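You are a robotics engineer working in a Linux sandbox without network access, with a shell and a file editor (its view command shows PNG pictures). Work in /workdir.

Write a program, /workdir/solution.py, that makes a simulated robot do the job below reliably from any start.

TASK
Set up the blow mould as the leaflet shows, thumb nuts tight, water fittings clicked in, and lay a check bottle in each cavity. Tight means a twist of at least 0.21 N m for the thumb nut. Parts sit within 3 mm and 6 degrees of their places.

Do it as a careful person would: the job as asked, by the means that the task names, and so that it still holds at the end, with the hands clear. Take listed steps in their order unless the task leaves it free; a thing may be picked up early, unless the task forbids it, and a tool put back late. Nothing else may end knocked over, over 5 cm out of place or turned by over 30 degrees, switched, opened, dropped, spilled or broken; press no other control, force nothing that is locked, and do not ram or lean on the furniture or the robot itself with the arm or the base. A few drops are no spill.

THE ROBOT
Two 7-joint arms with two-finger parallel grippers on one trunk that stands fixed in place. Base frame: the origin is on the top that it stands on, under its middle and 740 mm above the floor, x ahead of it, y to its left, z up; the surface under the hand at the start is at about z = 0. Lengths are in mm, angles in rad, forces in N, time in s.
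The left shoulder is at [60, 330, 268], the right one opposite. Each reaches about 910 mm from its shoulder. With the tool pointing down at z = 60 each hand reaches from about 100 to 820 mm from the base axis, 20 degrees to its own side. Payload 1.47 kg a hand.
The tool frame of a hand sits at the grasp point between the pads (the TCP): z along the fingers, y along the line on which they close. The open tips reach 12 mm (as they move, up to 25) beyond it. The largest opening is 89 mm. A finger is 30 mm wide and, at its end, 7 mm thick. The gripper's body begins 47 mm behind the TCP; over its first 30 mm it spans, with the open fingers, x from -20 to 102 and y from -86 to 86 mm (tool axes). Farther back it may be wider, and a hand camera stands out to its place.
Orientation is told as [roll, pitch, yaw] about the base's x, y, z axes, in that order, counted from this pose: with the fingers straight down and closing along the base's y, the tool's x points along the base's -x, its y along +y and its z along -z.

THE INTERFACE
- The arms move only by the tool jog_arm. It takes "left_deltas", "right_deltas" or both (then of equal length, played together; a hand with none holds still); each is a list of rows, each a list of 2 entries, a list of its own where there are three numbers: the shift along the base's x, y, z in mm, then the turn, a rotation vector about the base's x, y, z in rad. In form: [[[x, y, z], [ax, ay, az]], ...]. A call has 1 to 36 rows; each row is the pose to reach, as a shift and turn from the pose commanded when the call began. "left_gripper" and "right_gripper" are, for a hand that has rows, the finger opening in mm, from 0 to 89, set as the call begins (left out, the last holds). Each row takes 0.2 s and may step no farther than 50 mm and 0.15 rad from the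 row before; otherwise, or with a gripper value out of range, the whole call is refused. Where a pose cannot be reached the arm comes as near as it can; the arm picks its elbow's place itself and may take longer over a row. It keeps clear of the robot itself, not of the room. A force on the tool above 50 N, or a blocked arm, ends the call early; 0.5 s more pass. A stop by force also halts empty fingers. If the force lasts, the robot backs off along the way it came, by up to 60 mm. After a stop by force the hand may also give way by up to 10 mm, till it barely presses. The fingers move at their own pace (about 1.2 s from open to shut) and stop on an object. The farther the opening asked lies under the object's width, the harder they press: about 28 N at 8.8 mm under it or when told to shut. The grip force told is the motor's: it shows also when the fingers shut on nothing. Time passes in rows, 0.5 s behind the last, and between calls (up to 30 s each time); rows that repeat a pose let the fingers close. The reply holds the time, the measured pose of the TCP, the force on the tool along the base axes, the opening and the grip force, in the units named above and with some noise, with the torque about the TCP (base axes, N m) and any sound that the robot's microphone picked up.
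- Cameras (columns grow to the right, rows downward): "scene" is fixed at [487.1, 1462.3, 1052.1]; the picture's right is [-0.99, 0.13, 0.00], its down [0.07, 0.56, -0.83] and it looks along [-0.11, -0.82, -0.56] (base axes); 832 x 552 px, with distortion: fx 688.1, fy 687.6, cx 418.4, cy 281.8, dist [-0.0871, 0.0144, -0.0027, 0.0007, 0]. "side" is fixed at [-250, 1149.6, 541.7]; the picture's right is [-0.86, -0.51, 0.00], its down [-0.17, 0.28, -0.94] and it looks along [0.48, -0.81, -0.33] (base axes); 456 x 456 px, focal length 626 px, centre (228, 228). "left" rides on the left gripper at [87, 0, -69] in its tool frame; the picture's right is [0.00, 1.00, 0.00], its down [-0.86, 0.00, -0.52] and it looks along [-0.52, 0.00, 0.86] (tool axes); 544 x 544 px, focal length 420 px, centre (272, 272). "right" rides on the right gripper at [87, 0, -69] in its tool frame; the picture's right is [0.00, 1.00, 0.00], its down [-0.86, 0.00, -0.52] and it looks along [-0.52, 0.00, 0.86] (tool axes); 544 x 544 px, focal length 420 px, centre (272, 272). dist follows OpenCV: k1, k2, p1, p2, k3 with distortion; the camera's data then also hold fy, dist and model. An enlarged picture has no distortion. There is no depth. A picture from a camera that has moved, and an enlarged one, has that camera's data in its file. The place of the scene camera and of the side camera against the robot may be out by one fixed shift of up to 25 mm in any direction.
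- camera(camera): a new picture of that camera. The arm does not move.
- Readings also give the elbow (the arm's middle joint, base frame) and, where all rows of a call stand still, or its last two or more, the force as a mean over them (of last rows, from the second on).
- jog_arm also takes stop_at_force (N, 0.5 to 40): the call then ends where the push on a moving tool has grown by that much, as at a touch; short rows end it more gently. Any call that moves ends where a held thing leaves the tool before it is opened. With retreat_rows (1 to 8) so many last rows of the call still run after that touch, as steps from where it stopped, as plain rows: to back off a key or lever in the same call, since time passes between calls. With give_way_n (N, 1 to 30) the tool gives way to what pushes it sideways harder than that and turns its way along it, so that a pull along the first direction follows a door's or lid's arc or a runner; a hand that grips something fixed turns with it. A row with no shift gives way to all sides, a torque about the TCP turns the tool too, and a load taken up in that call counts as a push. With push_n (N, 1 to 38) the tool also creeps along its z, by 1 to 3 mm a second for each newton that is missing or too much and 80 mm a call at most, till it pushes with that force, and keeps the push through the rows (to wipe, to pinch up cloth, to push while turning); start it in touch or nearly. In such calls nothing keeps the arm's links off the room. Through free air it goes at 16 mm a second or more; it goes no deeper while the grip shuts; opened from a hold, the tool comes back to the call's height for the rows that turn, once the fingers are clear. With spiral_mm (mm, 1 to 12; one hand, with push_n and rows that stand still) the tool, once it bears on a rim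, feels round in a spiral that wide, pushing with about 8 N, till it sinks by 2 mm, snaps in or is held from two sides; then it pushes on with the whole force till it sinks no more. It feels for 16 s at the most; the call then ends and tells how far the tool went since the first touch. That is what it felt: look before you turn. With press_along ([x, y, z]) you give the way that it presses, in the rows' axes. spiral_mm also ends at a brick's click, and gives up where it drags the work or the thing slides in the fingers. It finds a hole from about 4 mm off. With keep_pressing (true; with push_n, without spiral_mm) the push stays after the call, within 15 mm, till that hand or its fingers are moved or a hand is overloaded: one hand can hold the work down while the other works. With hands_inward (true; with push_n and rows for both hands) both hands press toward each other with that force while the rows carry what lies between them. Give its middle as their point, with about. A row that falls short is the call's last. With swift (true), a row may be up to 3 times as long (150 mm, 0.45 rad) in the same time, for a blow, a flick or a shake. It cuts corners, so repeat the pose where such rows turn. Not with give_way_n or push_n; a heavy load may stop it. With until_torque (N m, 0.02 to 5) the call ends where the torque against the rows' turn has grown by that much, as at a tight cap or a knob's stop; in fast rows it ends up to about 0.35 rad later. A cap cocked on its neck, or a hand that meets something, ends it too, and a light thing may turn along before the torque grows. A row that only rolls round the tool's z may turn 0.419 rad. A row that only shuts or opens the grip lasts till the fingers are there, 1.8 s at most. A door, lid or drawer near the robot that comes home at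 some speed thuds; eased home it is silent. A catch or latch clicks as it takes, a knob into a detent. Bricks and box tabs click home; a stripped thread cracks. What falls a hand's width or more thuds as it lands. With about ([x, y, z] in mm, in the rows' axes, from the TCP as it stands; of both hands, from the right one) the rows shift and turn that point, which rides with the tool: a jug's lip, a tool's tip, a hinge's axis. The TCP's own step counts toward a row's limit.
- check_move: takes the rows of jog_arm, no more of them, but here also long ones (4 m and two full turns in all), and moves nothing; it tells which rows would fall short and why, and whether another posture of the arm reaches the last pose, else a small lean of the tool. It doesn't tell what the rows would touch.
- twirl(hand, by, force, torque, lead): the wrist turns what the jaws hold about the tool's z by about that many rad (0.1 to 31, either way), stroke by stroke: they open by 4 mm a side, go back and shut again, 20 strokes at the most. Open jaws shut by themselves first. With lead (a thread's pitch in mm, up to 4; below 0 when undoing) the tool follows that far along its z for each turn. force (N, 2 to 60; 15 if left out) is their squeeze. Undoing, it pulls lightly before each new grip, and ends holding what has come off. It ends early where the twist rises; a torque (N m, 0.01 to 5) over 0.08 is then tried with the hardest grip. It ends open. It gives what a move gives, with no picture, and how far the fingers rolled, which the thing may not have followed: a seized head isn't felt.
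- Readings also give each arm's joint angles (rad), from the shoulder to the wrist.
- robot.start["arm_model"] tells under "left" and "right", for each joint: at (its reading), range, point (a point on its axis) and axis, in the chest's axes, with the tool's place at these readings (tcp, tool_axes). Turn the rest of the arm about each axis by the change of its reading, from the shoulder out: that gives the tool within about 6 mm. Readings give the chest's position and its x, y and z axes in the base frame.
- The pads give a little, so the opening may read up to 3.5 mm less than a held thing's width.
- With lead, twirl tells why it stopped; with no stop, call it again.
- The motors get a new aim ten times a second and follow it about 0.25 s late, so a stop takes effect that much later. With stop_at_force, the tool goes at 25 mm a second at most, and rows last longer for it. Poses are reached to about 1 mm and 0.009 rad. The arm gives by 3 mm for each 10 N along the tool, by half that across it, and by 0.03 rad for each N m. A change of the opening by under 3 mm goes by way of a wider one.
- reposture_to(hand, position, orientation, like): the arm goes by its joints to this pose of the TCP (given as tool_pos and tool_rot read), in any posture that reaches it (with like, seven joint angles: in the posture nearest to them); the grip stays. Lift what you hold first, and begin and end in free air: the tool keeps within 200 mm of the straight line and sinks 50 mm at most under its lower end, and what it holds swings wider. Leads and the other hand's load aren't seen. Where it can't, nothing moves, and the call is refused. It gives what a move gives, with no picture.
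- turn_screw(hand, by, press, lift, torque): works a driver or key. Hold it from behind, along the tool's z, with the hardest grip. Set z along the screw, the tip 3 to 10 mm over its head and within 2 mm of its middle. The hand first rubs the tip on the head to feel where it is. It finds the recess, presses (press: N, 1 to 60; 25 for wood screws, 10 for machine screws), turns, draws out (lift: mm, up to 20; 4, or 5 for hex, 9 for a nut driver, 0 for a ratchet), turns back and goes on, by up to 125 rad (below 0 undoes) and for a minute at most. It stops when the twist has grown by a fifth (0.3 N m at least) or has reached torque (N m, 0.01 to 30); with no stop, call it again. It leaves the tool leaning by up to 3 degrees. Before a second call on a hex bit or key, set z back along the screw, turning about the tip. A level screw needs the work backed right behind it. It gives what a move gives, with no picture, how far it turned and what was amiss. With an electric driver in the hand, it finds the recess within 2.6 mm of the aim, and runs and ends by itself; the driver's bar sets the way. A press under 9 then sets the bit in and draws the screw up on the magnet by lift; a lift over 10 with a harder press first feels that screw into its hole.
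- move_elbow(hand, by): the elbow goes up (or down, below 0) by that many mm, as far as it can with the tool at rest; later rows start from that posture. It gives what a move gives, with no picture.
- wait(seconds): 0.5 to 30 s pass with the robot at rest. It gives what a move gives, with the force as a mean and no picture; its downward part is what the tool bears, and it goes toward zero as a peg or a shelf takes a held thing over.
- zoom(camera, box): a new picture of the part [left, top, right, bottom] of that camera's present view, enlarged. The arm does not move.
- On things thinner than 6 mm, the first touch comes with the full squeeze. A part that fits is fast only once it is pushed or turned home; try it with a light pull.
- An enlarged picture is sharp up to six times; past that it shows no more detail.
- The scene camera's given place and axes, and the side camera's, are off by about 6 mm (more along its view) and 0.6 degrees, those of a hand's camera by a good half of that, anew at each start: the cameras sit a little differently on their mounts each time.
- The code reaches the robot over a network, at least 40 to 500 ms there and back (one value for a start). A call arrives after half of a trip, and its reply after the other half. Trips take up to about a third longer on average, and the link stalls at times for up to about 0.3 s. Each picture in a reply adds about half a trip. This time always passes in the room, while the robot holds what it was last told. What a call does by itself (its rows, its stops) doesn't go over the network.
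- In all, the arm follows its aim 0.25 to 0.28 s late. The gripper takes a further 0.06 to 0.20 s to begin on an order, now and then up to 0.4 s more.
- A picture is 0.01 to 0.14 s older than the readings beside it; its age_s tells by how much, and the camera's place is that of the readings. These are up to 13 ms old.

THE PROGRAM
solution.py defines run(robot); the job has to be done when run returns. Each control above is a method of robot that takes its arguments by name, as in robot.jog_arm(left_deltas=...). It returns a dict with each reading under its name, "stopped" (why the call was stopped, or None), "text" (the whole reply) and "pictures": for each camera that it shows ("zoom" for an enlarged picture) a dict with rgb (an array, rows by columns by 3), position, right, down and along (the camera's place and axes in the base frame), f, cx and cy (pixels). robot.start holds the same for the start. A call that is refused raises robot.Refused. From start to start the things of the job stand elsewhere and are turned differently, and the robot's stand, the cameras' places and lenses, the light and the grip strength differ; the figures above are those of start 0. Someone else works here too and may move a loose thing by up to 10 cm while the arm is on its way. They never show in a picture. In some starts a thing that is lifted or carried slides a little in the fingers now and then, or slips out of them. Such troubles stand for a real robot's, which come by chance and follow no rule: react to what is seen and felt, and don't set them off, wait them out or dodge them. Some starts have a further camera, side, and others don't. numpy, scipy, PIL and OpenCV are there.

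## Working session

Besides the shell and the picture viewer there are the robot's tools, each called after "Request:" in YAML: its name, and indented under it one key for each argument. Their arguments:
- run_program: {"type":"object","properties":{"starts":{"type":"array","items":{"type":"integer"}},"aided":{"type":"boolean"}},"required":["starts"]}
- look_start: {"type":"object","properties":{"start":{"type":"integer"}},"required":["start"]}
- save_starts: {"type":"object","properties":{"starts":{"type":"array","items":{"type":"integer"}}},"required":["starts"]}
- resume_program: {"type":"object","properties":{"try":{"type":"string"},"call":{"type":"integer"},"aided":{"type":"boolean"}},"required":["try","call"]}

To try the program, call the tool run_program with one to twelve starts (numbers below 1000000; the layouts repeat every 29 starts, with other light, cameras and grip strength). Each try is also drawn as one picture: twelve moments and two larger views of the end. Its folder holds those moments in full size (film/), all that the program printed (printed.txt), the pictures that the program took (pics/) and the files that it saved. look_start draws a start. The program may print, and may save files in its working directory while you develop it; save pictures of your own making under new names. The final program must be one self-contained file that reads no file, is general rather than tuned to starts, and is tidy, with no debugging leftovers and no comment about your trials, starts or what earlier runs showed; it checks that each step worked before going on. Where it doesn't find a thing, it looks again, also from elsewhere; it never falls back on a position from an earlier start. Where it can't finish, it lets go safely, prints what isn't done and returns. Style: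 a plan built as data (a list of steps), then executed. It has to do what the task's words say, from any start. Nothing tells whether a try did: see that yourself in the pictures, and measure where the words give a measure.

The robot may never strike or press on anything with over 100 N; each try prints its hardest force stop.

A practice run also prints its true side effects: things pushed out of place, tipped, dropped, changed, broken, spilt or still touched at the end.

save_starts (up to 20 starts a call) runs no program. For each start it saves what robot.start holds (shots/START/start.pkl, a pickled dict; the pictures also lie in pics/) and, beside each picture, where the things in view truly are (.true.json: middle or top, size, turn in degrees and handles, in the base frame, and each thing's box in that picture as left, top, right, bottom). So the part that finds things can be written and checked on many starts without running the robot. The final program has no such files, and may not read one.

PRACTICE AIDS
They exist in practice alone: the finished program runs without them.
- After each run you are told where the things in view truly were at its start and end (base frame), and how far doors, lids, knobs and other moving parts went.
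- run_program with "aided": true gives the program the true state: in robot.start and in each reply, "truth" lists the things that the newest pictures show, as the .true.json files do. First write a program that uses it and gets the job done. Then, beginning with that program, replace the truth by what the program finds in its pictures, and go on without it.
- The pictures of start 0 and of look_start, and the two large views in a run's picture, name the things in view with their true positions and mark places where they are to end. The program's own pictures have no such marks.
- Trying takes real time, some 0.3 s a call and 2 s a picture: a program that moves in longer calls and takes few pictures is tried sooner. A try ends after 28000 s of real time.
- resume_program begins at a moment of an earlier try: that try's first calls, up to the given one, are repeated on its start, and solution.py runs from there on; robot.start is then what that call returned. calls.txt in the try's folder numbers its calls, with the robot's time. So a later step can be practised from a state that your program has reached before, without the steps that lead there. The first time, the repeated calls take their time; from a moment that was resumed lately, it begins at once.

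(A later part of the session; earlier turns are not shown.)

```bash
cd /workdir && cat dev/src/80_work.py
```

```text
# ---------------------------------------------------------------- doing the steps

ATTEMPTS = 15
TOLERANCE = (2.6, 0.09)     # mm and rad, a little under what the task allows
TIGHT = 0.32                # N m, with a margin over what the task asks
THREAD_LEAD = 1.25
BOTTLE_RADIUS = 23.2
BOTTLE_SPOT = 42.0          # how far from its bottom a bottle is touched


class Worker:
    """Carries out the steps of the plan."""

    def __init__(self, robot):
        self.rig = Rig(robot)
        self.room, self.eyes = self.rig.room, Eyes(self.rig)
        self.failed = []        # the hands and tool poses that did not work
        self.fitted = {}        # the part of each step that is done, by the step's name
        self.fastened = set()   # the names of the steps whose parts were felt to be fast
        self.origin = None      # where the held thing was taken from

    def carry_out(self, step):
        """Work at a step until its part is found to sit in its place."""
        for _ in range(ATTEMPTS):
            thing = self.part_for(step)
            try:
                if not self.is_done(step, thing):
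                    self.advance(step, thing)
            except Trouble as trouble:
                print(f"{step.name}: {trouble}.")
                self.recover(step, thing)
                continue
            if self.is_done(step, thing):
                thing.placed, self.fitted[step.name] = True, thing
                return
        raise Trouble(f"gave up on the {step.name}")

    def review(self, step):
        """See that a step's part has stayed in its place, and take the step up again if it has not."""
        thing = self.fitted[step.name]
        if not self.is_found_in_place(step, thing):
            thing.placed = False
            del self.fitted[step.name]
            self.recover(step, thing)
            self.carry_out(step)

    def goal(self, step, hand=None):
        """A step's place, by one arm's own measure if a hand is given."""
        return self.eyes.mould_for.get(hand, self.eyes.mould.pose) @ step.place

    def sits(self, step, thing):
        return np.less(mismatch(step.kind, thing.pose, self.goal(step, self.rig.hand)), TOLERANCE).all()

    def is_done(self, step, thing):
        return self.sits(step, thing) and (not step.fasten or step.name in self.fastened)

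    def is_on_seat(self, step, thing):
        local = inv(self.goal(step)) @ thing.pose
        return norm(local[:2, 3]) < 3.5 and local[2, 3] < step.entry + 1 and local[2, 2] > 0.96

    def part_for(self, step):
        if all(thing.placed for thing in self.room.all_of(step.kind)):
            self.eyes.search()
        loose = [thing for thing in self.room.all_of(step.kind) if not thing.placed]
        if not loose:
            raise Trouble(f"no {step.kind.name} is to be found")
        return min(loose, key=lambda thing: norm((thing.pose - self.goal(step))[:3, 3]))

    def advance(self, step, thing):
        """Bring a step's part to its place, or at least to where it is easier to take."""
        ends = shifted(self.goal(step), Z * step.drop) @ np.array(step.kind.likes)
        planner = Planner(self.eyes, thing, self.failed)
        move = planner.direct(ends, axial=step.kind is NUT)
        if move is None:
            self.rearrange(thing, planner)
            return
        self.fastened.discard(step.name)
        self.take_hold(thing, move)
        if not (step.fasten and self.is_on_seat(step, thing) and self.rig.is_caught()):
            self.carry(move)
            step.bring(self, step, shifted(move.end.place, -Z * step.drop))
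        if step.fasten:
            step.fasten(self, step)
            self.fastened.add(step.name)
        self.let_go(move.end.opening)
        if not self.is_found_in_place(step, thing, from_here=True):
            raise Trouble(f"the {thing.kind.name} is not found in its place")

    def recover(self, step, thing):
        """Free the hand after some trouble, and find the step's part again."""
        if self.rig.held:
            with contextlib.suppress(Trouble):
                self.put_back()
        self.stand_down()
        if not (thing.kind is BOTTLE and not thing.rechecked and self.feel_for_bottle(step, thing)):
            self.eyes.find_again(thing)

    # ---- checking

    def is_found_in_place(self, step, thing, from_here=False):
        if thing.kind is BOTTLE:
            return self.feel_for_bottle(step, thing) and self.sits(step, thing)
        thing.pose = self.goal(step, self.rig.hand)
        views = [self.rig.view(thing.middle, thing.shape.radius + 14)] if from_here else []
        return self.eyes.measure(thing, views) > 0.55 and self.sits(step, thing)

    def feel_for_bottle(self, step, thing):
        """A bottle hardly shows in its cavity, so touch its top, and ease it home if its mouth rests on the lip.

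        Tells whether it lies there, and notes how.
        """
        rig, goal = self.rig, self.goal(step)
        top = apply(goal, Z * BOTTLE_SPOT) + Z * BOTTLE_RADIUS
        poses = np.array([frame(top + Z * (45 + tip(0)), turn(Z * yaw) @ HAND_DOWN) for yaw in circle(8)])
        rig.reach(poses, np.zeros(len(poses)))
        rig.jaws(0)
        above = rig.aim
        for push in (0, 6, 10):
            if push:
                rig.glide(shifted(rig.aim, -6 * (Z + goal[:3, 2])), 0.8, stop_at_force=push)
                rig.glide(shifted(above, -Z * 30), 10)
            if push or rig.glide(shifted(above, -Z * 30), 4, stop_at_force=2.5):
                rig.glide(shifted(above, -Z * 51), 1, stop_at_force=2.5)
            excess = rig.tool()[2, 3] - tip(0) - top[2]
            if not 1.5 < excess < 13:
                break
        rig.glide(above, 10)
        if -3.5 < excess < 13:
            lean = np.cross(goal[:3, 2], Z) * max(0, excess - 1) / BOTTLE_SPOT
            thing.pose = turned(shifted(goal, Z * min(excess, 1)), lean, goal[:3, 3])
        return -3.5 < excess < 13

    # ---- taking and leaving

    def take_hold(self, thing, move):
        rig, start, grip = self.rig, move.start, move.grip
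        self.failed.append((move.hand, start.place @ grip.pose))
        hover = hover_over(start.place @ grip.pose, start.place, thing.kind)
        rig.travel(move.hand, start.posture, hover, start.opening)
        if rig.gap < start.opening - 1:
            rig.jaws(start.opening)
        seen = self.eyes.sight(thing, 8)
        if seen.merit < 0.45 and not thing.rechecked:
            self.failed.pop()
            raise Trouble(f"the {thing.kind.name} is not where it was")
        place = seen.pose @ inv(thing.pose) @ start.place if seen.merit > 0.45 else start.place
        thing.pose, tool = place, place @ grip.pose
        if rig.hand_clearance(tool[None], start.opening, [thing])[0] < -0.5 or not rig.can_glide(tool):
            raise Trouble(f"the hand does not get at the {thing.kind.name}")
        if not rig.approach(tool, way_out(tool), 16):
            raise Trouble(f"the hand met something on its way to the {thing.kind.name}")
        rig.jaws(0)
        if not -3.5 < rig.gap - grip.width < 2:
            rig.jaws(start.opening)
            raise Trouble(f"the {thing.kind.name} was not gripped squarely")
        self.failed.pop()
        self.origin = start._replace(place=place)
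        rig.take(thing, grip.pose)

    def carry(self, move):
        rig, end, tool = self.rig, move.end, move.end.place @ move.grip.pose
        rig.rise()
        try:
            rig.travel(move.hand, end.posture, hover_over(tool, end.place, rig.held.kind))
        except Trouble:
            self.failed += [(move.hand, tool)] if rig.held else []
            raise

    def set_down(self, stop):
        tool = shifted(stop.place, -Z) @ self.rig.grasp
        self.rig.approach(tool, way_out(tool), 10, force=2.5)
        self.let_go(stop.opening)

    def let_go(self, opening):
        self.rig.held = None
        self.rig.jaws(opening)
        self.rig.rise()

    def rearrange(self, thing, planner):
        """Set a thing down where and how it is easier to take. If it is hemmed in, look again, and then shove it."""
        move = planner.by_way_of_bench()
        if move:
            self.take_hold(thing, move)
            self.carry(move)
            self.eyes.check_grasp()
            self.set_down(move.end)
        elif thing.rechecked:
            self.shove(thing, planner.shove())
        else:
            self.eyes.look_around(thing.middle)
        self.eyes.find_again(thing)

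    def shove(self, thing, plan):
        if plan is None:
            raise Trouble(f"no hand gets at the {thing.kind.name}")
        rig = self.rig
        self.failed.append((plan.hand, plan.start))
        rig.travel(plan.hand, plan.posture, hover_over(plan.start, thing.pose, thing.kind), widest=0)
        if rig.approach(plan.start, way_out(plan.start), 16):
            rig.glide(plan.end, 4, stop_at_force=9)
            pushed = (rig.tool() - plan.start)[:3, 3] * (1, 1, 0)
            thing.pose = shifted(thing.pose, pushed)
            rig.glide(shifted(rig.aim, -4 * unit(pushed)))
        rig.rise()

    def put_back(self):
        """Return what the hand holds to where it was taken from."""
        rig, origin = self.rig, self.origin
        rig.rise()
        rig.travel(rig.hand, origin.posture, hover_over(origin.place @ rig.grasp, origin.place, rig.held.kind))
        self.set_down(origin)

    def stand_down(self):
        """Lower what the hand still holds until it bears, let go of it and draw the hand clear."""
        rig = self.rig
        rig.held = None
        with contextlib.suppress(Trouble):
            if rig.is_gripping:
                rig.glide(rig.tool())
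                rig.glide(shifted(rig.aim, -Z * rig.aim[2, 3]), 4, stop_at_force=3)
                rig.jaws(rig.gap + 10)
            rig.rise()

    # ---- bringing a part onto its seat

    def insert(self, step, place, leads=(), depth=0.0, force=4.0, spiral=3.0):
        """Lower the held part by way of some offsets to depth mm above its place, feeling for the seat at need."""
        rig, thing, hover, first_grasp = self.rig, self.rig.held, self.rig.aim, self.rig.grasp
        for _ in range(3):
            rig.grasp = first_grasp
            self.eyes.check_grasp()
            seat = self.eyes.mould_error(apply(place, thing.shape.middle)) @ place
            lowest = shifted(seat, Z * max(depth, step.drop)) @ rig.grasp
            if rig.hand_clearance(lowest[None], rig.gap, [thing])[0] < -1:
                raise Trouble(f"the {thing.kind.name} has slid too far in the fingers")
            way = [shifted(seat, offset) @ rig.grasp for offset in leads or [Z * (step.entry + 3)]]
            if all(rig.glide(tool, 4, stop_at_force=force) for tool in way):
                rig.trim()
                if self.lower_to(seat[2, 3] + depth, force) < 1.5:
                    return
                rig.feel_round(spiral)
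                if self.lower_to(seat[2, 3] + depth, force) < 2.2:
                    return
            rig.glide(shifted(rig.aim, Z * (hover[2, 3] - rig.aim[2, 3])), 8)
        raise Trouble(f"the {thing.kind.name} does not go in")

    def lower_to(self, height, force):
        """Lower the held part to a height, or until it bears. Gives how far above that height it is then."""
        rig = self.rig
        rig.glide(shifted(rig.aim, Z * (height - 0.7 - rig.held.pose[2, 3])), 1.5, stop_at_force=force)
        return rig.held.pose[2, 3] - height

    def push_to_end(self, step, place):
        """Lower an insert a little short of its end of the pocket, and slide it up to that end."""
        rig, outward = self.rig, self.eyes.mould.pose[:3, 0] * np.sign(step.place[0, 3])
        self.insert(step, shifted(place, -4 * outward), depth=2.5)
        for force in (7, 13):
            short = (place - rig.held.pose)[:3, 3] @ outward
            if short > 1.2:
                rig.glide(shifted(rig.tool(), Z * (place[2, 3] + 1.5 - rig.held.pose[2, 3])))
                rig.glide(shifted(rig.aim, (short + force / 3) * outward), 1, stop_at_force=force)
        self.lower_to(place[2, 3], 5)

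    def lay_on_stud(self, step, place):
        """Bring a bar down beside the inserts' blocks, and in over its stud."""
        aside, over_stud = 3 * self.eyes.mould.pose[:3, 0] * np.sign(step.place[0, 3]), STUD_TOP - MOULD_TOP + 2
        self.insert(step, place, [Z * (step.entry + 5) + aside, Z * over_stud + aside, Z * over_stud], depth=1)

    def start_thread(self, step, place):
        """Set a nut on its stud, and turn it under a light push until it holds."""
        rig, nut = self.rig, self.rig.held
        for _ in range(2):
            self.insert(step, place, depth=7.4, force=3, spiral=2)
            if rig.roll_room() < 2.7:
                rig.roll(rig.roll_room() - 2.7, nut.middle)
            for _ in range(5):
                if rig.lean(-0.8 * Z)[2] > 3:
                    break
            rig.roll(2.5, nut.middle)
            if rig.is_caught():
                return
            rig.rise()
        raise Trouble("the thumb nut does not take the thread")

    def set_in_port(self, step, place):
        self.insert(step, place, depth=6)

    def lay_in_cavity(self, step, place):
        """Bring a bottle's bottom up to the base insert while its mouth is still above the neck's lip, and lower it."""
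        rig, along = self.rig, self.eyes.mould.pose[:3, 0]
        self.insert(step, shifted(place, 3 * along), depth=15.5, force=2.5)
        for _ in range(3):
            if rig.glide(shifted(rig.aim, -13 * along), 0.8, stop_at_force=2.5):
                raise Trouble("the check bottle does not meet the base insert")
            if self.lower_to(place[2, 3] + step.drop - 1.3, 2.5) < 2:
                return
            rig.glide(shifted(rig.aim, 2 * Z))

    # ---- making a part fast

    def tighten(self, step):
        """Take a centred grip on a nut that is on its thread, and turn it until it is tight."""
        rig, nut = self.rig, self.rig.held
        rig.held = None
        rig.jaws(rig.gap + 9)
        axis = self.goal(step, rig.hand)[:3, 3] * (1, 1, 0)
        upright = turned(rig.aim, swing(rig.aim[:3, 2], -Z), axis)[:3, :3]
        rig.glide(frame(axis + Z * (nut.pose[2, 3] + 5 + tip(nut.kind.holds[0].width)), upright), 2, stop_at_force=5)
        for _ in range(6):
            stop = rig.command("twirl", None, hand=rig.hand, by=20, lead=THREAD_LEAD, torque=TIGHT)["stopped"]
            if stop and "torque asked for" in stop:
                return
            if stop:
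                break
        raise Trouble(f"the thumb nut does not get tight ({stop})")

    def click_in(self, step):
        """Press a fitting home, giving way sideways, and try it with a light pull."""
        rig, force = self.rig, np.zeros(3)
        for _ in range(14):
            force = rig.lean(0.2 * force * (1, 1, 0) - 1.5 * Z)
            if force[2] > (10 if rig.has_snapped else 25):
                break
        if not rig.is_caught():
            raise Trouble(f"the {step.kind.name} does not click in")
```

```bash
cd /workdir && cat dev/src/70_grasp.py
```

```text
# ---------------------------------------------------------------- planning how to move a thing

DEPTHS = (4, 5.5, 7, 9, 11, 14, 17, 20, 24, 29)     # how far the finger tips reach onto a thing
OFFSETS = (0, 5, -5, 9, -9, 12, -12)                # how far the pads stand aside
STEEPEST = 1.62                                     # how far the hand may tilt
WAY_IN = (0, 14, 35, 70)                            # where on its way in the hand's room is checked
LEAST_ROOM = 0.5

Stop = namedtuple("Stop", "cost place opening posture")     # the thing's pose at one end of a move
Move = namedtuple("Move", "cost hand grip start end")
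Shove = namedtuple("Shove", "cost hand posture start end")  # with the tool's poses


@dataclass(eq=False)
class Grip:
    cost: float
    pose: np.ndarray    # the tool's pose in the thing's frame
    width: float


@functools.cache
def grips(kind, phase):
    """The ways to hold a kind, in steps of the hand's pitch that begin at a share (phase) of one step.

    The cost grows as the hold gets shorter, shallower or more lopsided.
    """
    found = []
    for hold in kind.holds:
        is_endwise = hold.axis is Z     # all pitches are alike then
        for pitch in (np.arange(1 if is_endwise else 24) + phase) * np.pi / 12:
            z = turn(hold.axis * pitch) @ (X if is_endwise else -Z)
            axes = np.column_stack([np.cross(hold.axis, z), hold.axis, z])
            patch, middle = hold.patch @ axes, kind.shape.middle @ axes
            for depth, offset in itertools.product(DEPTHS, OFFSETS):
                front = patch[:, 2].min() + depth
                reached = patch[(patch[:, 2] < front - 0.5) & (patch[:, 2] > front - PAD_LENGTH)]
                origin = np.array([reached[:, 0].mean() + offset, patch[0, 1], front - tip(hold.width)])
                touched = reached[abs(reached[:, 0] - origin[0]) < PAD_HALF_WIDTH - 2]
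                if len(touched) > 3:
                    centre = touched.mean(0)
                    cost = 3 / norm(touched.std(0)) + 3 / (front - centre[2]) + 0.02 * norm(centre - middle)
                    found.append(Grip(cost + 0.04 * abs(offset) + is_endwise, frame(axes @ origin, axes), hold.width))
    return found


def fits_in_hand(kind, grip):
    skin = apply(inv(grip.pose), kind.shape.skin)
    return fingers(round(grip.width)).shape.bulk_distance(skin).min() > -0.7 and PALM.bulk_distance(skin).min() > 4


def is_axial(grip):
    return grip.pose[2, 2] < -0.999 and norm(grip.pose[:2, 3]) < 0.1


def hover_over(tools, places, kind):
    """The tool poses, on the way out, at which the hand and what it holds are high enough to travel."""
    hand = np.vstack([fingers(20).shape.corners, PALM.corners])
    lowest = np.minimum(apply(tools, hand)[..., 2].min(-1), apply(places, kind.shape.corners)[..., 2].min(-1))
    way = way_out(tools)
    return shifted(tools, way * (np.maximum(CRUISE - lowest, 25) / way[..., 2])[..., None])


def tilt_cost(tools):
    tilt = np.arccos(np.clip(-tools[..., 2, 2], -1, 1))
    return np.where((tilt < STEEPEST) & (abs(tools[..., 2, 1]) < 0.8), 1.1 * tilt + abs(tools[..., 2, 1]), np.inf)


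def squared(thing):
    """A thing's pose, with a round one turned about its axis so that its y axis is level."""
    if not thing.kind.is_round:
        return thing.pose
    z = thing.pose[:3, 2]
    y = unit(np.cross(z, X) if abs(z[2]) > 0.997 else np.cross(Z, z))
    return frame(thing.pose[:3, 3], np.column_stack([np.cross(y, z), y, z]))


class Planner:
    """Chooses the hand, the grip and the postures with which a thing goes from where it is to another place."""

    def __init__(self, eyes, thing, failed):
        self.rig, self.room, self.eyes, self.thing, self.kind = eyes.rig, eyes.room, eyes, thing, thing.kind
        self.failed = failed        # the hands and tool poses that did not work
        self.starts = squared(thing) @ np.array(thing.kind.likes)
        self.room_at_start = functools.cache(lambda grip: self.elbow_room(grip, self.starts, (7, 4.5, 3)))
        self.start = functools.cache(
            lambda hand, grip: self.best_stop(hand, grip, self.starts, *self.room_at_start(grip)))

    def elbow_room(self, grip, places, spares):
        """For each place: a cost for how tight it is for the hand, and the best opening of the jaws."""
        tools = places @ grip.pose
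        costs, openings = tilt_cost(tools), np.zeros(len(tools))
        left = np.flatnonzero(np.isfinite(costs) & (apply(tools, PALM.corners)[..., 2].min(1) > 4))
        shut = self.rig.hand_clearance(tools[left], grip.width, [self.thing], 7) if len(left) else np.zeros(0)
        left, shut, room = left[shut > LEAST_ROOM], shut[shut > LEAST_ROOM], np.zeros(len(tools))
        for spare in spares if len(left) else ():
            way = np.array([shifted(tools[left], way_out(tools[left]) * d) for d in WAY_IN])
            clear = self.rig.hand_clearance(way.reshape(-1, 4, 4), grip.width + 2 * spare, [self.thing], 7)
            clear = np.minimum(clear.reshape(len(way), -1).min(0), np.minimum(shut, spare))
            better = clear > room[left]
            room[left[better]], openings[left[better]] = clear[better], grip.width + 2 * spare
        return np.where(room > LEAST_ROOM, costs + np.maximum(0, 6 - room) ** 2 / 16, np.inf), openings

    def reluctance(self, hand, tools):
        """A cost for each tool pose that is like one that did not work."""
        costs = np.zeros(len(tools))
        for other_hand, tool in self.failed:
            alike = norm(rotvec(tools[:, :3, :3] @ tool[:3, :3].T), axis=1) < 0.35
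            costs += (0.5 + 2 * alike) * (other_hand == hand) * (norm(tools[:, :3, 3] - tool[:3, 3], axis=1) < 25)
        return costs

    def best_stop(self, hand, grip, places, costs, openings):
        usable = np.flatnonzero(np.isfinite(costs))
        tools = places[usable] @ grip.pose
        postures, strain = self.rig.postures(hand, hover_over(tools, places[usable], self.kind), tools)
        total = costs[usable] + strain + self.reluctance(hand, tools)
        total += 0.08 * abs(postures - self.rig.joints(hand)).max(1)
        i = total.argmin()
        return Stop(total[i], places[usable[i]], openings[usable[i]], postures[i])

    def roomy_grips(self, ends, axial, phase):
        """The grips, good ones first, for which the hand has room at both ends of a move."""
        choice = [grip for grip in grips(self.kind, phase) if is_axial(grip) or not axial]
        poses = np.array([grip.pose for grip in choice])[:, None]
        bounds = [grip.cost for grip in choice] + tilt_cost(self.starts @ poses).min(1) + tilt_cost(ends @ poses).min(1)
        for grip in (choice[i] for i in bounds.argsort() if np.isfinite(bounds[i])):
            tightness = self.room_at_start(grip)[0].min()
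            if np.isfinite(tightness) and fits_in_hand(self.kind, grip):
                at_end = self.elbow_room(grip, ends, (5, 3))
                if np.isfinite(at_end[0].min()):
                    yield grip.cost + tightness + at_end[0].min(), grip, at_end

    def direct(self, ends, axial=False, phase=0.0):
        """The best move that takes the thing to one of some poses, if there is one."""
        options, moves = self.roomy_grips(ends, axial, phase), []
        for round_ in range(8):
            batch = sorted(itertools.islice(options, 24), key=lambda option: option[0])
            for cost, grip, at_end in batch:
                if moves and cost > min(moves)[0] - 0.5:
                    break
                for hand in HANDS:
                    start = self.start(hand, grip)
                    end = np.isfinite(start.cost) and self.best_stop(hand, grip, ends, *at_end)
                    if end and np.isfinite(end.cost):
                        total = grip.cost + start.cost + end.cost + 0.3 * (hand != self.rig.hand)
                        moves.append(Move(total + 1e-9 * len(moves), hand, grip, start, end))
            if not batch or (moves and min(moves).cost < 5 + round_):
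                break
        return min(moves, default=None)

    def free_spots(self):
        """A few spots on the bench that have much room around them and suit both arms."""
        thing, (low, high) = self.thing, self.eyes.bench
        spots = grid(steps(140, 520, 20), steps(low[1] + 120, high[1] - 120, 20), [10])
        room = self.room.distance(spots, [thing], thing.shape.radius + 90, bench=False) - thing.shape.radius
        reaches = np.array([norm(spots - arm.base, axis=1) for arm in self.rig.arms.values()])
        merits = room - 0.15 * abs(reaches.min(0) - 390) - 0.1 * np.maximum(0, reaches.max(0) - 680)
        merits -= 0.04 * norm(spots - thing.middle, axis=1) + 1000 * (room < 12)
        for _ in range(3):
            best = spots[merits.argmax()]
            merits[norm(spots - best, axis=1) < 150] = -np.inf
            yield best * (1, 1, 0)

    def resting_places(self):
        """For each way to rest that is no worse than the present one, and each free spot: the poses there."""
        kind = self.kind
        tilt = angle(self.thing.pose[:3, :3] @ kind.rests[0], Z)
        ledges = apply(self.eyes.mould.pose, grid([75, -55], [125, -125], [MOULD_TOP]))
        for up in kind.rests:
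            gain, is_usual = tilt - angle(up, kind.rests[0]), up is kind.rests[0]
            rolls = kind.likes[::12] if kind.is_round and abs(up[2]) < 1 else kind.likes[:1]
            poses = np.array([frame(axes=turn(Z * yaw) @ turn(swing(up, Z))) @ roll
                              for yaw in circle(12) + np.pi / 12 for roll in rolls])
            centred = -apply(poses, kind.shape.middle[None])[:, 0] * (1, 1, 0)
            poses = shifted(poses, centred - np.outer(apply(poses, kind.shape.corners)[..., 2].min(1), Z))
            if is_usual or gain > -1:
                yield from (shifted(poses, spot) for spot in self.free_spots())
            if not is_usual and gain > 1:     # the mould's edge leaves room for a hand that lies level
                yield from (shifted(poses, spot) for spot in ledges)

    def by_way_of_bench(self):
        """A move that sets the thing down where and how it is easier to take, if there is one."""
        tries = itertools.product((0.0, 0.5, 0.25, 0.75), self.resting_places())
        return next(filter(None, (self.direct(places, phase=phase) for phase, places in tries)), None)

    def slides(self):
        """Level directions, each with the lengths that the thing can slide and how crowded it is after each."""
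        thing, lengths = self.thing, np.arange(0, 170, 10.0)
        skin = apply(thing.pose, thing.shape.skin)
        body = skin[skin[:, 2] > skin[:, 2].min() + 3]
        around = np.vstack([ring(thing.middle, thing.shape.radius + r, 12)[:, :3] for r in (0, 15, 30)])
        for way in turn(np.outer(np.arange(24) * np.pi / 12, Z)) @ self.eyes.mould.pose[:3, 0]:
            shifts, ends = lengths[:, None, None] * way, trail(frame(thing.middle), way, lengths)
            gaps = self.room.distance(body + shifts, [thing], 3).min(1)
            free = np.logical_and.accumulate(gaps > min(gaps[0], 0) - 2.5)
            crowding = 8 * (self.room.distance(around + shifts, [thing], 3) < 0).mean(1)
            crowding += 3 * norm(off_columns(ends, 200), axis=1) + 0.02 * np.maximum(0, abs(ends[:, 0, 3] - 330) - 190)
            if free[2]:
                yield way, lengths[free], crowding[free]

    def strokes(self, way):
        """Poses from which the shut fingers, moving in a direction, meet the thing well, each with a cost."""
        thing, points = self.thing, fingers(0).shape.skin[::2]
        aside, low, high = np.cross(Z, way), *np.percentile(apply(thing.pose, thing.shape.skin)[:, 2], (0, 100))
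        for yaw, lean, offset, level in itertools.product(np.arange(4) * np.pi / 2, (0, 0.5), (0, 7, -7, 14, -14),
                                                          (0.25, 0.7)):
            axes = turn(-aside * lean) @ turn(Z * (yaw + np.arctan2(way[1], way[0]))) @ HAND_DOWN
            tool = frame(thing.middle + offset * aside - tip(0) * axes[:, 2], axes)
            tool = shifted(tool, Z * (low + level * (high - low) - apply(tool, points)[:, 2].min()))
            tools = trail(tool, way, np.arange(-thing.shape.radius - 24, 0, 2))
            gaps = thing.shape.bulk_distance(apply(inv(thing.pose) @ tools, points)).min(1)
            if gaps[0] > 2.5 and gaps.min() < -3:
                yield 0.05 * abs(offset) + lean + level, tools[np.argmax(gaps < 2.5) - 1]

    def shove(self):
        """A level push with shut jaws toward where the thing has more room, if there is one."""
        def is_clear(tools):
            return self.rig.hand_clearance(tools, 0, [self.thing], 3) > 1

        shoves = []
        for way, lengths, crowding in sorted(self.slides(), key=lambda slide: slide[2].min())[:12]:
            for cost, start in self.strokes(way):
                if is_clear(trail(start, way_out(start), WAY_IN)).all():
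                    tools = trail(start, way, lengths)
                    usable = np.logical_and.accumulate(is_clear(tools)) & (lengths > 15)
                    costs = np.where(usable, cost + crowding + 0.002 * lengths + 20 / (lengths + 1), np.inf)
                    shoves.append((costs.min(), start, tools[costs.argmin()]))
        options = []
        for hand in HANDS if shoves else ():
            costs, starts, ends = map(np.array, zip(*shoves))
            postures, strain = self.rig.postures(hand, hover_over(starts, self.thing.pose, self.kind), starts, ends)
            total = costs + strain + self.reluctance(hand, starts)
            i = total.argmin()
            options += [Shove(total[i], hand, postures[i], starts[i], ends[i])] if np.isfinite(total[i]) else []
        return min(options, default=None, key=lambda option: option.cost)
```

```bash
cd /workdir && cat dev/src/50_rig.py
```

```text
# ---------------------------------------------------------------- the room and the robot in it

WALL = 770.0
CRUISE = 75.0       # on its way the hand stays above this height, and so above any loose part


def way_out(tools):
    """The direction, in the plane of the pads, that leads up and away from the arms' columns."""
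    way, closing = Z + off_columns(tools, 170), tools[..., :3, 1]
    return unit(way - (way * closing).sum(-1, keepdims=True) * closing)


class Room:
    """The bench and the things on it, as far as they are known."""

    def __init__(self, arms):
        self.things = [Thing(ARM_COLUMN, frame(arm.base)) for arm in arms] + [Thing(POLE, frame())]

    def all_of(self, *kinds):
        return [thing for thing in self.things if thing.kind in kinds]

    def besides(self, *some):
        return [thing for thing in self.things if thing not in some]

    def distance(self, points, ignore=(), reach=20.0, bench=True):
        """How far each point is from the nearest thing, up to reach."""
        flat = points.reshape(-1, 3)
        x, y, z = columns = flat.T.copy()
        d = np.minimum(np.minimum(z if bench else reach, WALL - x), reach)
        least, most = columns.min(1, initial=np.inf), columns.max(1, initial=-np.inf)
        for thing in self.besides(*ignore):
            corners, margin = apply(thing.pose, thing.shape.corners), reach + thing.kind.berth
            low, high = corners.min(0) - margin, corners.max(0) + margin
            if (least < high).all() and (most > low).all():
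                near = np.flatnonzero((z < high[2]) & (y > low[1]) & (y < high[1]) & (x > low[0]) & (x < high[0]))
                is_cavity = thing.placed and thing.kind in INSERTS
                measure = thing.shape.distance if is_cavity else thing.shape.bulk_distance
                d[near] = np.minimum(d[near], measure(apply(inv(thing.pose), flat[near])) - thing.kind.berth)
        return d.reshape(points.shape[:-1])

    def lift_to_stand(self, thing):
        """How far a level thing must be raised to stand on what is under it; 0 if nothing is near."""
        skin = apply(thing.pose, thing.shape.skin)
        foot, lifts = skin[skin[:, 2] < skin[:, 2].min() + 0.3], steps(-3, 3, 0.1)
        foot = 0.8 * foot + 0.2 * foot.mean(0)
        ignore = [thing, *(other for other in self.things if other.kind.berth)]
        sunk = self.distance(foot + lifts[:, None, None] * Z, ignore).min(1) < -0.05
        return lifts[sunk.argmin()] if sunk[0] and not sunk[-1] else 0.0

    def touch(self, thing):
        """The gap between a thing and the rest, below zero where they overlap."""
        skin = apply(thing.pose, thing.shape.skin)
        near = [other for other in self.besides(thing)
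                if norm(other.middle - thing.middle) < other.shape.radius + thing.shape.radius + 10]
        return min([skin[:, 2].min()] + [o.shape.distance(apply(inv(o.pose), skin)).min() for o in near])


class Rig:
    """The robot. One hand works at a time while the other is parked."""

    def __init__(self, robot):
        self.robot, self.reading = robot, robot.start
        self.arms = {hand: Arm(robot.start, hand) for hand in HANDS}
        self.aims = {hand: self.tool(hand) for hand in HANDS}
        self.cameras = {hand: Camera(robot.start["pictures"][hand], self.tool(hand)) for hand in HANDS}
        self.room = Room(self.arms.values())
        self.parking = {hand: self.arms[hand].mirror * (-0.7 * side, -0.2, 2.1 * side, 1.4, 0, 1.6, 0)
                        for hand, side in zip(HANDS, SIDES)}
        self.parked, self.hand = set(), HANDS[0]
        self.held, self.grasp, self.held_gap, self.has_snapped = None, None, 0.0, False

    # ---- readings

    def tool(self, hand=None):
        hand = hand or self.hand
        axes = Rotation.from_euler("xyz", self.reading[f"{hand}_tool_rot"]).as_matrix() @ HAND_DOWN
        return frame(self.reading[f"{hand}_tool_pos"], axes)

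    def joints(self, hand=None):
        return np.array(self.reading[f"{hand or self.hand}_joint angles"])

    @property
    def gap(self):
        return self.reading[f"{self.hand}_finger_gap"]

    @property
    def is_gripping(self):
        return self.gap > 3 and self.reading[f"{self.hand}_finger_force"] > 8

    @property
    def aim(self):
        return self.aims[self.hand]

    # ---- single calls

    def command(self, name, aim, **arguments):
        """Make a call that should leave the working hand at aim."""
        try:
            self.reading = getattr(self.robot, name)(**arguments)
        except self.robot.Refused as refusal:
            raise Refusal(f"{name} was refused: {refusal}") from refusal
        fell_short = self.reading["stopped"] or "out of reach" in self.reading["text"]
        self.aims[self.hand] = self.tool() if fell_short or aim is None else aim
        self.has_snapped |= "snap" in self.reading["text"]
        if self.held:
            self.held.pose = self.tool() @ inv(self.grasp)
            if self.gap < self.held_gap - 4:
                thing, self.held = self.held, None
                raise Trouble(f"the {thing.kind.name} slipped out of the fingers")
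        return self.reading

    def rows(self, poses):
        return {f"{self.hand}_deltas": [[(pose - self.aim)[:3, 3].tolist(),
                                         rotvec(pose[:3, :3] @ self.aim[:3, :3].T).tolist()] for pose in poses]}

    def line_to(self, pose, pace):
        shift, spin = (pose - self.aim)[:3, 3], rotvec(pose[:3, :3] @ self.aim[:3, :3].T)
        count = int(np.clip(np.ceil(max(norm(shift) / pace, norm(spin) / 0.12)), 1, 36))
        return [between(self.aim, pose, k / count) for k in range(1, count + 1)]

    def jog(self, poses, **options):
        return self.command("jog_arm", poses[-1], **self.rows(poses), **options)

    def glide(self, pose, pace=25.0, **options):
        """Move in a straight line by pace mm a row. Tells whether the move ran to its end."""
        start, way = self.aim, (pose - self.aim)[:3, 3]
        reply = self.jog(self.line_to(pose, pace), **options)
        if "on the row's line" in reply["text"]:
            self.aims[self.hand] = between(start, pose, (self.tool() - start)[:3, 3] @ way / (way @ way + 1e-9))
        return not reply["stopped"] and "out of reach" not in reply["text"]

    def can_glide(self, pose):
        return "fall short" not in self.robot.check_move(**self.rows(self.line_to(pose, 25)))["text"]

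    def lean(self, shift):
        """Shift the aim a little, and give the force on the tool once it stands."""
        return np.array(self.jog([shifted(self.aim, shift)] * 4)[f"{self.hand}_mean force"])

    def roll(self, by, about):
        """Turn the hand, clockwise from above, about the vertical through a point."""
        self.jog([turned(self.aim, -Z * t, about) for t in np.sign(by) * steps(0, abs(by), 0.14)])

    def roll_room(self):
        """How far the wrist can turn clockwise."""
        arm = self.arms[self.hand]
        return arm.limits[6, 1] - self.joints()[6] * (arm.axes[6] @ arm.tool[:3, 2])

    def feel_round(self, width):
        """Search in a spiral for the way down, and leave the tool bearing no load."""
        reply = self.command("jog_arm", None, **self.rows([self.aim] * 2), push_n=9, spiral_mm=width,
                             press_along=[0, 0, -1])
        for _ in range(0 if reply["stopped"] else 10):
            if self.lean(Z)[2] < 1:
                break
        self.aims[self.hand] = self.tool()

    def jaws(self, gap):
        self.jog([self.aim], **{f"{self.hand}_gripper": float(np.clip(gap, 0, WIDEST))})

    def take(self, thing, grip):
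        """Note that the jaws have shut on a thing, and so have centred and squared it."""
        slide = (inv(thing.pose @ grip) @ self.tool())[:3, 3] * (1, 0, 1)
        self.held, self.grasp, self.held_gap, self.has_snapped = thing, grip @ frame(slide), self.gap, False

    def view(self, point=None, half=None):
        """A picture from the working hand, enlarged to half mm around a point if one is given."""
        camera = self.cameras[self.hand]
        if point is None:
            picture = self.robot.camera(camera=self.hand)["pictures"][self.hand]
        else:
            p = apply(inv(self.tool() @ CAMERA @ camera.correction), point)
            size = int(np.clip(2 * FOCAL * half / p[2], PIXELS / 6, PIXELS))
            corner = np.clip(PIXELS / 2 + FOCAL * p[:2] / p[2] - size / 2, 0, PIXELS - size).astype(int)
            picture = self.robot.zoom(camera=self.hand, box=[*corner.tolist(), *(corner + size).tolist()])
            picture = picture["pictures"]["zoom"]
        balls = [ball for hand, arm in self.arms.items()
                 for ball, joint in zip(zip(arm.balls(self.joints(hand)), arm.ball_radii), arm.ball_joints)
                 if joint < 4 or hand != self.hand]
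        return View(picture, camera, fingers(round(self.gap)), balls)

    # ---- short moves

    def approach(self, pose, way, last, force=4.0):
        """Come to a pose against a direction, carefully over the last mm. Tells whether nothing was in the way."""
        if not self.glide(shifted(pose, way * last), 5, stop_at_force=force):
            return False
        offset = self.trim()
        return self.glide(shifted(pose, offset), 2.5, stop_at_force=force) or norm((self.tool() - pose)[:3, 3]) < 2.5

    def trim(self):
        """Aim off by part of the error with which the tool stands. Gives that offset."""
        offset = 0.6 * (self.aim - self.tool())[:3, 3]
        if norm(offset) < 0.3:
            return 0 * offset
        self.glide(shifted(self.aim, offset))
        return offset

    def rise(self):
        """Draw the hand, with what it holds, up to where it can travel."""
        for _ in range(4):
            lowest, way = apply(self.tool(), self.load())[:, 2].min(), way_out(self.aim)
            if lowest > CRUISE - 3:
                return
            if not self.glide(shifted(self.aim, way * (CRUISE - lowest) / way[2]), 5, stop_at_force=15):
                break
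        raise Trouble("the hand does not come up freely")

    def is_caught(self):
        """Whether the held thing withstands a light pull."""
        self.glide(self.tool())
        caught = any(self.lean(0.9 * Z)[2] < -4.2 for _ in range(7))
        self.glide(self.tool())
        return caught

    # ---- clearances

    def arm_clearance(self, hand, q):
        """The room that the links have, for a stack of postures, with the other arm parked."""
        arm, other = self.arms[hand], HANDS[hand == "left"]
        balls, outer = arm.balls(q), (arm.ball_joints >= 3) & (arm.ball_joints <= 5)
        to_room = self.room.distance(balls[:, outer], reach=75) - arm.ball_radii[outer]
        parked = self.arms[other].balls(self.parking[other])
        to_other = norm(balls[:, :, None] - parked, axis=-1) - arm.ball_radii[:, None] - arm.ball_radii
        return np.minimum.reduce([arm.own_clearance(balls), to_room.min(1) - 5, to_other.min((1, 2)) - 15])

    def hand_clearance(self, poses, gap, ignore=(), reach=20.0):
        """The room that the hand has, for a stack of poses."""
        to_fingers = self.room.distance(apply(poses, fingers(round(gap)).shape.skin), ignore, reach)
        to_palm = self.room.distance(apply(poses, PALM.skin), ignore, reach + 3) - 3
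        return np.minimum.reduce([to_fingers.min(1), to_palm.min(1), column_clearance(poses, gap)])

    def postures(self, hand, *stations):
        """For each run through the stations (stacks of poses): the posture at the first, and a cost of the run."""
        arm, count = self.arms[hand], len(stations[0])
        best, costs = np.zeros((count, 7)), np.full(count, np.inf)
        for swivel in SWIVELS:
            wanted = np.flatnonzero(costs > abs(swivel))
            q, first = arm.seeds(stations[0][wanted], swivel), None
            cost = np.full(len(wanted), abs(swivel))
            for poses in stations:
                last, (q, usable) = q, arm.solve(poses[wanted], q)
                usable &= first is None or abs(q - last).max(1) < 1.0
                room = np.full(len(q), -np.inf)
                room[usable] = self.arm_clearance(hand, q[usable])
                to_stop = np.minimum(q - arm.limits[:, 0], arm.limits[:, 1] - q).min(1)
                cost += np.where(room < 2, np.inf, np.maximum(0, 1 - room / 25))
                cost += 2 * np.maximum(0, 0.3 - to_stop) + np.maximum(0, 1.0 - q[:, 3])
                first = q if first is None else first
            better = cost < costs[wanted]
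            best[wanted[better]], costs[wanted[better]] = first[better], cost[better]
        return best, costs

    # ---- travelling

    def load(self):
        """Points of the working hand and of what it holds, in the tool's frame."""
        points = [fingers(round(self.gap)).shape.skin[::3], PALM.skin]
        if self.held:
            points.append(apply(inv(self.grasp), self.held.shape.skin))
        return np.vstack(points)

    def leeway(self, q):
        tools = self.arms[self.hand].pose(q)
        points = apply(tools, self.load())
        return np.minimum.reduce([self.room.distance(points, [self.held], 25).min(1),
                                  points[..., 2].min(1) - CRUISE + 15,
                                  column_clearance(tools, self.gap) - 4, self.arm_clearance(self.hand, q) + 5])

    def escapes(self, q):
        """A posture, and others like it with the tool drawn up, or up and out."""
        arm = self.arms[self.hand]
        tool = arm.pose(q)
        shifts = [lift * way for lift in (25, 60, 110, 180, 260) for way in (Z, Z + X, Z + off_columns(tool, 260))]
        raised, usable = arm.solve(np.array([shifted(tool, shift) for shift in shifts]), np.tile(q, (len(shifts), 1)))
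        return list(dict.fromkeys(map(tuple, [q, *raised[usable & (abs(raised - q) < 1.5).all(1)]])))

    def route(self, goal, barred):
        """Postures from here to the goal, by as short a way as will do, between which the joints may move evenly.

        No leg of it is like a barred one.
        """
        @functools.cache
        def leeway(a, b):
            return self.leeway(joint_line(a, b, 0.06)).min()

        outs, ins = self.escapes(self.joints()), self.escapes(goal)
        middle = (self.joints() + goal) / 2
        detours = [(), *([(middle[0], -0.2, middle[2], elbow, 0, elbow - 0.2, middle[6])] for elbow in (1.7, 2.2))]
        ways = [list(dict.fromkeys([outs[0], a, *detour, b, ins[0]])) for a in outs for b in ins for detour in detours]
        ways.sort(key=lambda way: (0.2 + norm(np.diff(way, axis=0), axis=1)).sum())
        at_ends = self.leeway(np.array([outs[0], ins[0]])).min()
        for needed, way in itertools.product((15, 7), ways):
            legs = list(zip(way, way[1:]))
            if all(leeway(a, b) > min(needed, at_ends - 2) for a, b in legs[-1:] + legs):
                stops = np.array([way[0], *(q for a, b in legs for q in joint_line(a, b, [1.1] * 6 + [7])[1:])])
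                if not any(abs(stops[i:i + 2] - leg).max() < 0.25 for leg in barred for i in range(len(stops) - 1)):
                    return stops[1:]
        raise Trouble("the arm finds no clear way")

    def reach(self, poses, costs, hands=HANDS):
        """Bring a hand to the best of some poses that it can get to."""
        options = []
        for hand in hands:
            postures, strain = self.postures(hand, poses)
            total = costs + 0.5 * strain + 0.08 * abs(postures - self.joints(hand)).max(1) + 0.5 * (hand != self.hand)
            options += [(total[i], hand, postures[i], poses[i]) for i in np.flatnonzero(np.isfinite(total))]
        for _, hand, posture, pose in sorted(options, key=lambda option: option[0])[:6]:
            with contextlib.suppress(Trouble):
                return self.travel(hand, posture, pose)
        raise Trouble("no hand gets there")

    def travel(self, hand, goal, pose, widest=WIDEST):
        """Bring a hand to a posture, with its tool at a pose and its jaws no wider than given. The other is parked."""
        other = HANDS[hand == "left"]
        if other not in self.parked:
            self.hand = other
            self.go_to(self.parking[other], self.arms[other].pose(self.parking[other]))
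            self.parked.add(other)
        self.hand = hand
        self.parked.discard(hand)
        if self.gap > widest + 2:
            self.jaws(widest)
        self.go_to(goal, pose)

    def go_to(self, goal, pose):
        """Follow a route to a posture. Where the robot refuses a leg of it, go on by another."""
        barred = []
        for _ in range(5):
            *stops, last = self.route(goal, barred)
            for q, tool in [*((q, self.arms[self.hand].pose(q)) for q in stops), (last, pose)]:
                try:
                    self.take_posture(q, tool)
                except Refusal:
                    barred.append([self.joints(), q])
                    break
            else:
                return
        raise Trouble("the robot refuses every way there")

    def take_posture(self, q, pose):
        angles = Rotation.from_matrix(pose[:3, :3] @ HAND_DOWN).as_euler("xyz")
        reply = self.command("reposture_to", pose, hand=self.hand, position=pose[:3, 3].tolist(),
                             orientation=angles.tolist(), like=q.tolist())
        if reply["stopped"]:
            raise Trouble(f"the arm was stopped on its way: {reply['stopped']}")
```

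```bash
cd /workdir && cat dev/lib.py dev/x_log.py dev/t_unex.py dev/t_tmp.py dev/x_drop.py; ls -la runs/035_start8 runs/035_start2 | grep -v snap
```

```text
import sys,time,pickle,glob; sys.path.insert(0,'/workdir/dev')
for _f in sorted(glob.glob('/workdir/dev/src/*.py')): exec(compile(open(_f).read(),_f,'exec'))
from mont import mont,load
np.set_printoptions(precision=2,suppress=True,linewidth=200)
CORR0={'left':frame([-.64,-3.15,7.04],turn(np.array([1.24,.68,6.39])*1e-3)),'right':frame([-.79,1.54,0],turn(np.array([-.16,.39,-.19])*1e-3))}
def bright(view,s=1): return cv2.resize((255*(view.rgb/255.)**.7).astype(np.uint8),None,fx=s,fy=s)
def draw(view,shape,pose,im=None,col=(0,255,0),others=(),s=1):
    if im is None: im=bright(view,s)
    e=view.visible_edges(shape,pose,others)
    for u in view.project(apply(pose,e[:,:3])): cv2.circle(im,tuple(((u+.5)*s-.5).round().astype(int).tolist()),1,col,-1)
    return im
def startpkl(s): return pickle.load(open(f'/workdir/shots/{s}/start.pkl','rb'))
ALLK={k.name:k for k in (*SMALL_KINDS,BAR,MOULD,TRAY,BAR_REST,LEAFLET,ARM_COLUMN,POLE)}
class Log:
        if not path.endswith('.pkl'): path=sorted(glob.glob('/workdir/runs/%s*'%path))[0]+'/log.pkl'
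        s.L=L=pickle.load(open(path,'rb')); s._v={}
        def cam(h,c):
            k=object.__new__(Camera); k.shift,k.spin=np.zeros(3),np.eye(3)
            if isinstance(c,dict): k.correction,k.tint=c['correction'],c['tint']
            else: k.correction,k.tint=c[1],c[2]
            return k
        s.cams={h:cam(h,c) for h,c in L['cameras'].items()}
        s.arms={h:Arm(L['start'],h) for h in HANDS}
    def view(s,n):
        if n not in s._v:
            d=s.L['views'][n]; g=d['given']
            pic=dict(right=g[:3,0],down=g[:3,1],along=g[:3,2],position=g[:3,3],f=d['f'],cx=d['centre'][0]+.5,cy=d['centre'][1]+.5,rgb=cv2.imdecode(d['rgb'],1))
            s._v[n]=View(pic,s.cams[d['hand']],fingers(round(d['gap'])),d['balls'])
        return s._v[n]
    def room(s,lst=None):
        r=Room(s.arms.values()); r.things=[Thing(ALLK[n],p.copy()) for n,p in (s.L['room'] if lst is None else lst)]; return r
# dev logging hooks
import pickle,time
np.set_printoptions(precision=2,suppress=True,linewidth=200)
LOG={'views':[],'ident':[]}; T0=time.time()
def _slim(v): return dict(rgb=v.rgb,given=v.given,f=v.f,centre=v.centre,hand=v.hand,tool=v.screens[0].pose,gap=v.gap,balls=v.balls)
_view=Rig.view
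def _v(self,*a,**k):
    v=_view(self,*a,**k); v.hand=self.hand; v.gap=self.gap; v.n=len(LOG['views']); d=_slim(v); d['rgb']=cv2.imencode('.jpg',v.rgb,[cv2.IMWRITE_JPEG_QUALITY,96,cv2.IMWRITE_JPEG_SAMPLING_FACTOR,cv2.IMWRITE_JPEG_SAMPLING_FACTOR_444])[1]; LOG['views'].append(d); return v
Rig.view=_v
_identify=identify
def identify(kinds,point,views,room):
    t=time.time(); th=_identify(kinds,point,views,room)
    LOG['ident'].append(dict(kinds=[k.name for k in kinds],point=point,views=[v.n for v in views],room=[(x.kind.name,x.pose) for x in room.things],got=th and (th.kind.name,th.pose)))
    print('  identify#%d'%(len(LOG['ident'])-1),[k.name.split()[-1 if k.name.startswith(('guide','thumb','check','clamp')) else 0] for k in kinds],point.round(),'->',th and '%s %s tilt %.0f merit %.2f'%(th.kind.name,th.middle.round(1),np.degrees(angle(th.pose[:3,:3]@th.kind.rests[0],Z)),th.merit),'%.1fs'%(time.time()-t)); return th
def save(rig):
    LOG['room']=[(x.kind.name,x.pose) for x in rig.room.things]; LOG['cameras']={h:vars(c) for h,c in rig.cameras.items()}; LOG['start']={k:rig.robot.start[k] for k in('arm_model','chest position')}
    pickle.dump(LOG,open('log.pkl','wb'))
exec(open('/workdir/dev/lib.py').read())
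g=Log(sys.argv[1]); room=g.room(); bench=g.L['bench']; print(bench)
if len(sys.argv)>2: room.things=[t for t in room.things if t.kind not in SMALL_KINDS or t.kind is BOTTLE]
ims=[]
for i in range(1,7):
    v=g.view(i); m=unexplained(v,room,bench); im=bright(v)
    for c,col in dict(grey=(255,0,255),sharp=(255,255,0),blue=(0,255,255),red=(0,255,0),orange=(0,255,0),brass=(0,0,255)).items(): im[m[c]]=col
    ims.append(im)
mont(ims,3)
for i in range(7):
    v=g.view(i); m=unexplained(v,room,bench)
    for c in m: 
        b=[(int(a),v.on_level(p,15)[:2].round().tolist()) for a,p in blobs(v,m[c]) if a>20]
        if b: print(i,c,b)
exec(open('/workdir/dev/lib.py').read())
class Rob:
    def __init__(s,l): s.start=startpkl(l)
def show(m,th):
    a,b=m.start.place@m.grip.pose,m.end.place@m.grip.pose
    return '%s c%.1f(%.1f %.1f %.1f) tilt %.0f->%.0f open %.0f tcp %s end %s'%(m.hand[0],m.cost,m.grip.cost,m.start.cost,m.end.cost,np.degrees(np.arccos(-a[2,2]*.99999)),np.degrees(np.arccos(-b[2,2]*.99999)),m.start.opening-m.grip.width,(m.grip.pose[:3,3]+tip(m.grip.width)*m.grip.pose[:3,2]).round(0),m.end.place[:3,3].round(0))
def setup(run,snap):
    l=int(run.split('start')[1])%29; d=pickle.load(open('/workdir/runs/%s/snap%d.pkl'%(run,snap),'rb'))
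    rig=Rig(Rob(l)); rig.room.things=[Thing(ALLK[n],p.copy(),placed=pl) for n,p,pl,_ in d['room']]; eyes=Eyes(rig); eyes.bench=d['bench']; eyes.mould=rig.room.all_of(MOULD)[0]
    return rig,eyes,None
if __name__=='__main__':
    rig,eyes,P=setup('028_start14',401)
    for t in rig.room.things: print(t.kind.name,t.middle.round(0),round(np.degrees(yaw_of(t.pose))))
    th=min(rig.room.all_of(NUT),key=lambda t:norm(t.middle-(152,-301,7)))
    starts=squared(th)@np.array(NUT.likes); print(th.pose)
    import collections; st=collections.Counter(); t=time.time()
    for grip in grips(NUT):
        c,o=P.elbow_room(th,grip,starts,(7,4.5,3))
        if not np.isfinite(c.min()): st['room']+=1; continue
        if not fits_in_hand(NUT,grip): st['fit']+=1; continue
        r=[P.best_stop(h,th,grip,starts,c,o).cost for h in HANDS]
        tl=starts[c.argmin()]@grip.pose
        print('grip %.1f'%grip.cost,'tip',(grip.pose[:3,3]+tip(grip.width)*grip.pose[:3,2]).round(0),'tilt %.0f'%np.degrees(np.arccos(-tl[2,2])),'n',np.isfinite(c).sum(),'c %.1f'%c.min(),np.round(r,1),'z',tl[:3,2],'x',tl[:3,0])
    print(st,time.time()-t)
# practice only: let parts fall on purpose, to exercise the recovery code
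exec(open('/workdir/dev/x_work.py').read())
DROPPED=set(); CUR=[None]; RNG=[None]
_carry=Worker.carry
def carry(s,move):
    rig=s.rig; _carry(s,move); step=CUR[0]
    if RNG[0] is None: RNG[0]=np.random.default_rng(int(abs(W[1]['left_tool_pos'][0])*100))
    rng=RNG[0]
    if step.name in DROPPED: return
    DROPPED.add(step.name)
    if rng.random()>(.35 if step.kind in INSERTS else .7): return
    M=s.eyes.mould.pose; th=rig.held; u=rng.random(); r=min(th.shape.radius,25)
    if u<.3: spot=th.middle+rng.normal(size=3)*18
    elif u<.65: spot=apply(M,(rng.choice([-1,1])*(100+r*rng.uniform(.3,1.3)),rng.uniform(-140,140),0))
    else: spot=apply(M,(rng.uniform(-90,90),rng.choice([-1,1])*(150+r*rng.uniform(.6,1.8)),0))
    rig.glide(shifted(rig.aim,12*Z),stop_at_force=8)
    to=turned(shifted(rig.aim,(spot-th.middle)*(1,1,0)),rng.normal(size=3)*(.1,.1,.4),rig.aim[:3,3])
    if rig.hand_clearance(to[None],rig.gap+14,[th])[0]<8 or not rig.can_glide(to): return _carry(s,move)
    rig.glide(to,stop_at_force=8)
    rig.held=None; rig.jaws(rig.gap+14)
    print('DROP',th.kind.name,th.middle.round(),'in mould',apply(inv(M),th.middle).round())
    raise Trouble('dropped')
Worker.carry=carry
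_co2=Worker.carry_out
def co2(s,step):
    CUR[0]=step
    try: _co2(s,step)
    except Trouble as e:
        print('FAILED',step.name,e); s.stand_down()
        for t in s.room.all_of(step.kind): t.rechecked=False
Worker.carry_out=co2
ATTEMPTS=10
_rv=Worker.review
Worker.review=lambda s,step: step.name in s.fitted and _rv(s,step)
runs/035_start2:
total 89772
drwxr-xr-x   4 agent agent     4096 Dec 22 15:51 .
drwxr-xr-x 106 agent agent     4096 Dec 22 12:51 ..
-rw-r--r--   1 agent agent    94853 Jan  1  1970 calls.txt
drwxr-xr-x   2 agent agent     4096 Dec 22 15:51 film
-rw-r--r--   1 agent agent  1305735 Jan  1  1970 film.png
-rw-r--r--   1 agent agent 89682180 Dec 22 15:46 log.pkl
drwxr-xr-x   2 agent agent    73728 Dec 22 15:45 pics
-rw-r--r--   1 agent agent     4618 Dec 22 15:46 printed.txt
-rw-r--r--   1 agent agent   114795 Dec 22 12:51 solution.py
-rw-r--r--   1 agent agent   392461 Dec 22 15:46 verbose.txt

runs/035_start8:
total 26080
drwxr-xr-x   4 agent agent     4096 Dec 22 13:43 .
drwxr-xr-x 106 agent agent     4096 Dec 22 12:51 ..
-rw-r--r--   1 agent agent    27536 Jan  1  1970 calls.txt
drwxr-xr-x   2 agent agent     4096 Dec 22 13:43 film
-rw-r--r--   1 agent agent  1371917 Jan  1  1970 film.png
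-rw-r--r--   1 agent agent 24792244 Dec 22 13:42 log.pkl
drwxr-xr-x   2 agent agent    20480 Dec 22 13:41 pics
-rw-r--r--   1 agent agent     2359 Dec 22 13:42 printed.txt
-rw-r--r--   1 agent agent   114795 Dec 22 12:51 solution.py
-rw-r--r--   1 agent agent   128428 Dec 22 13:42 verbose.txt
```

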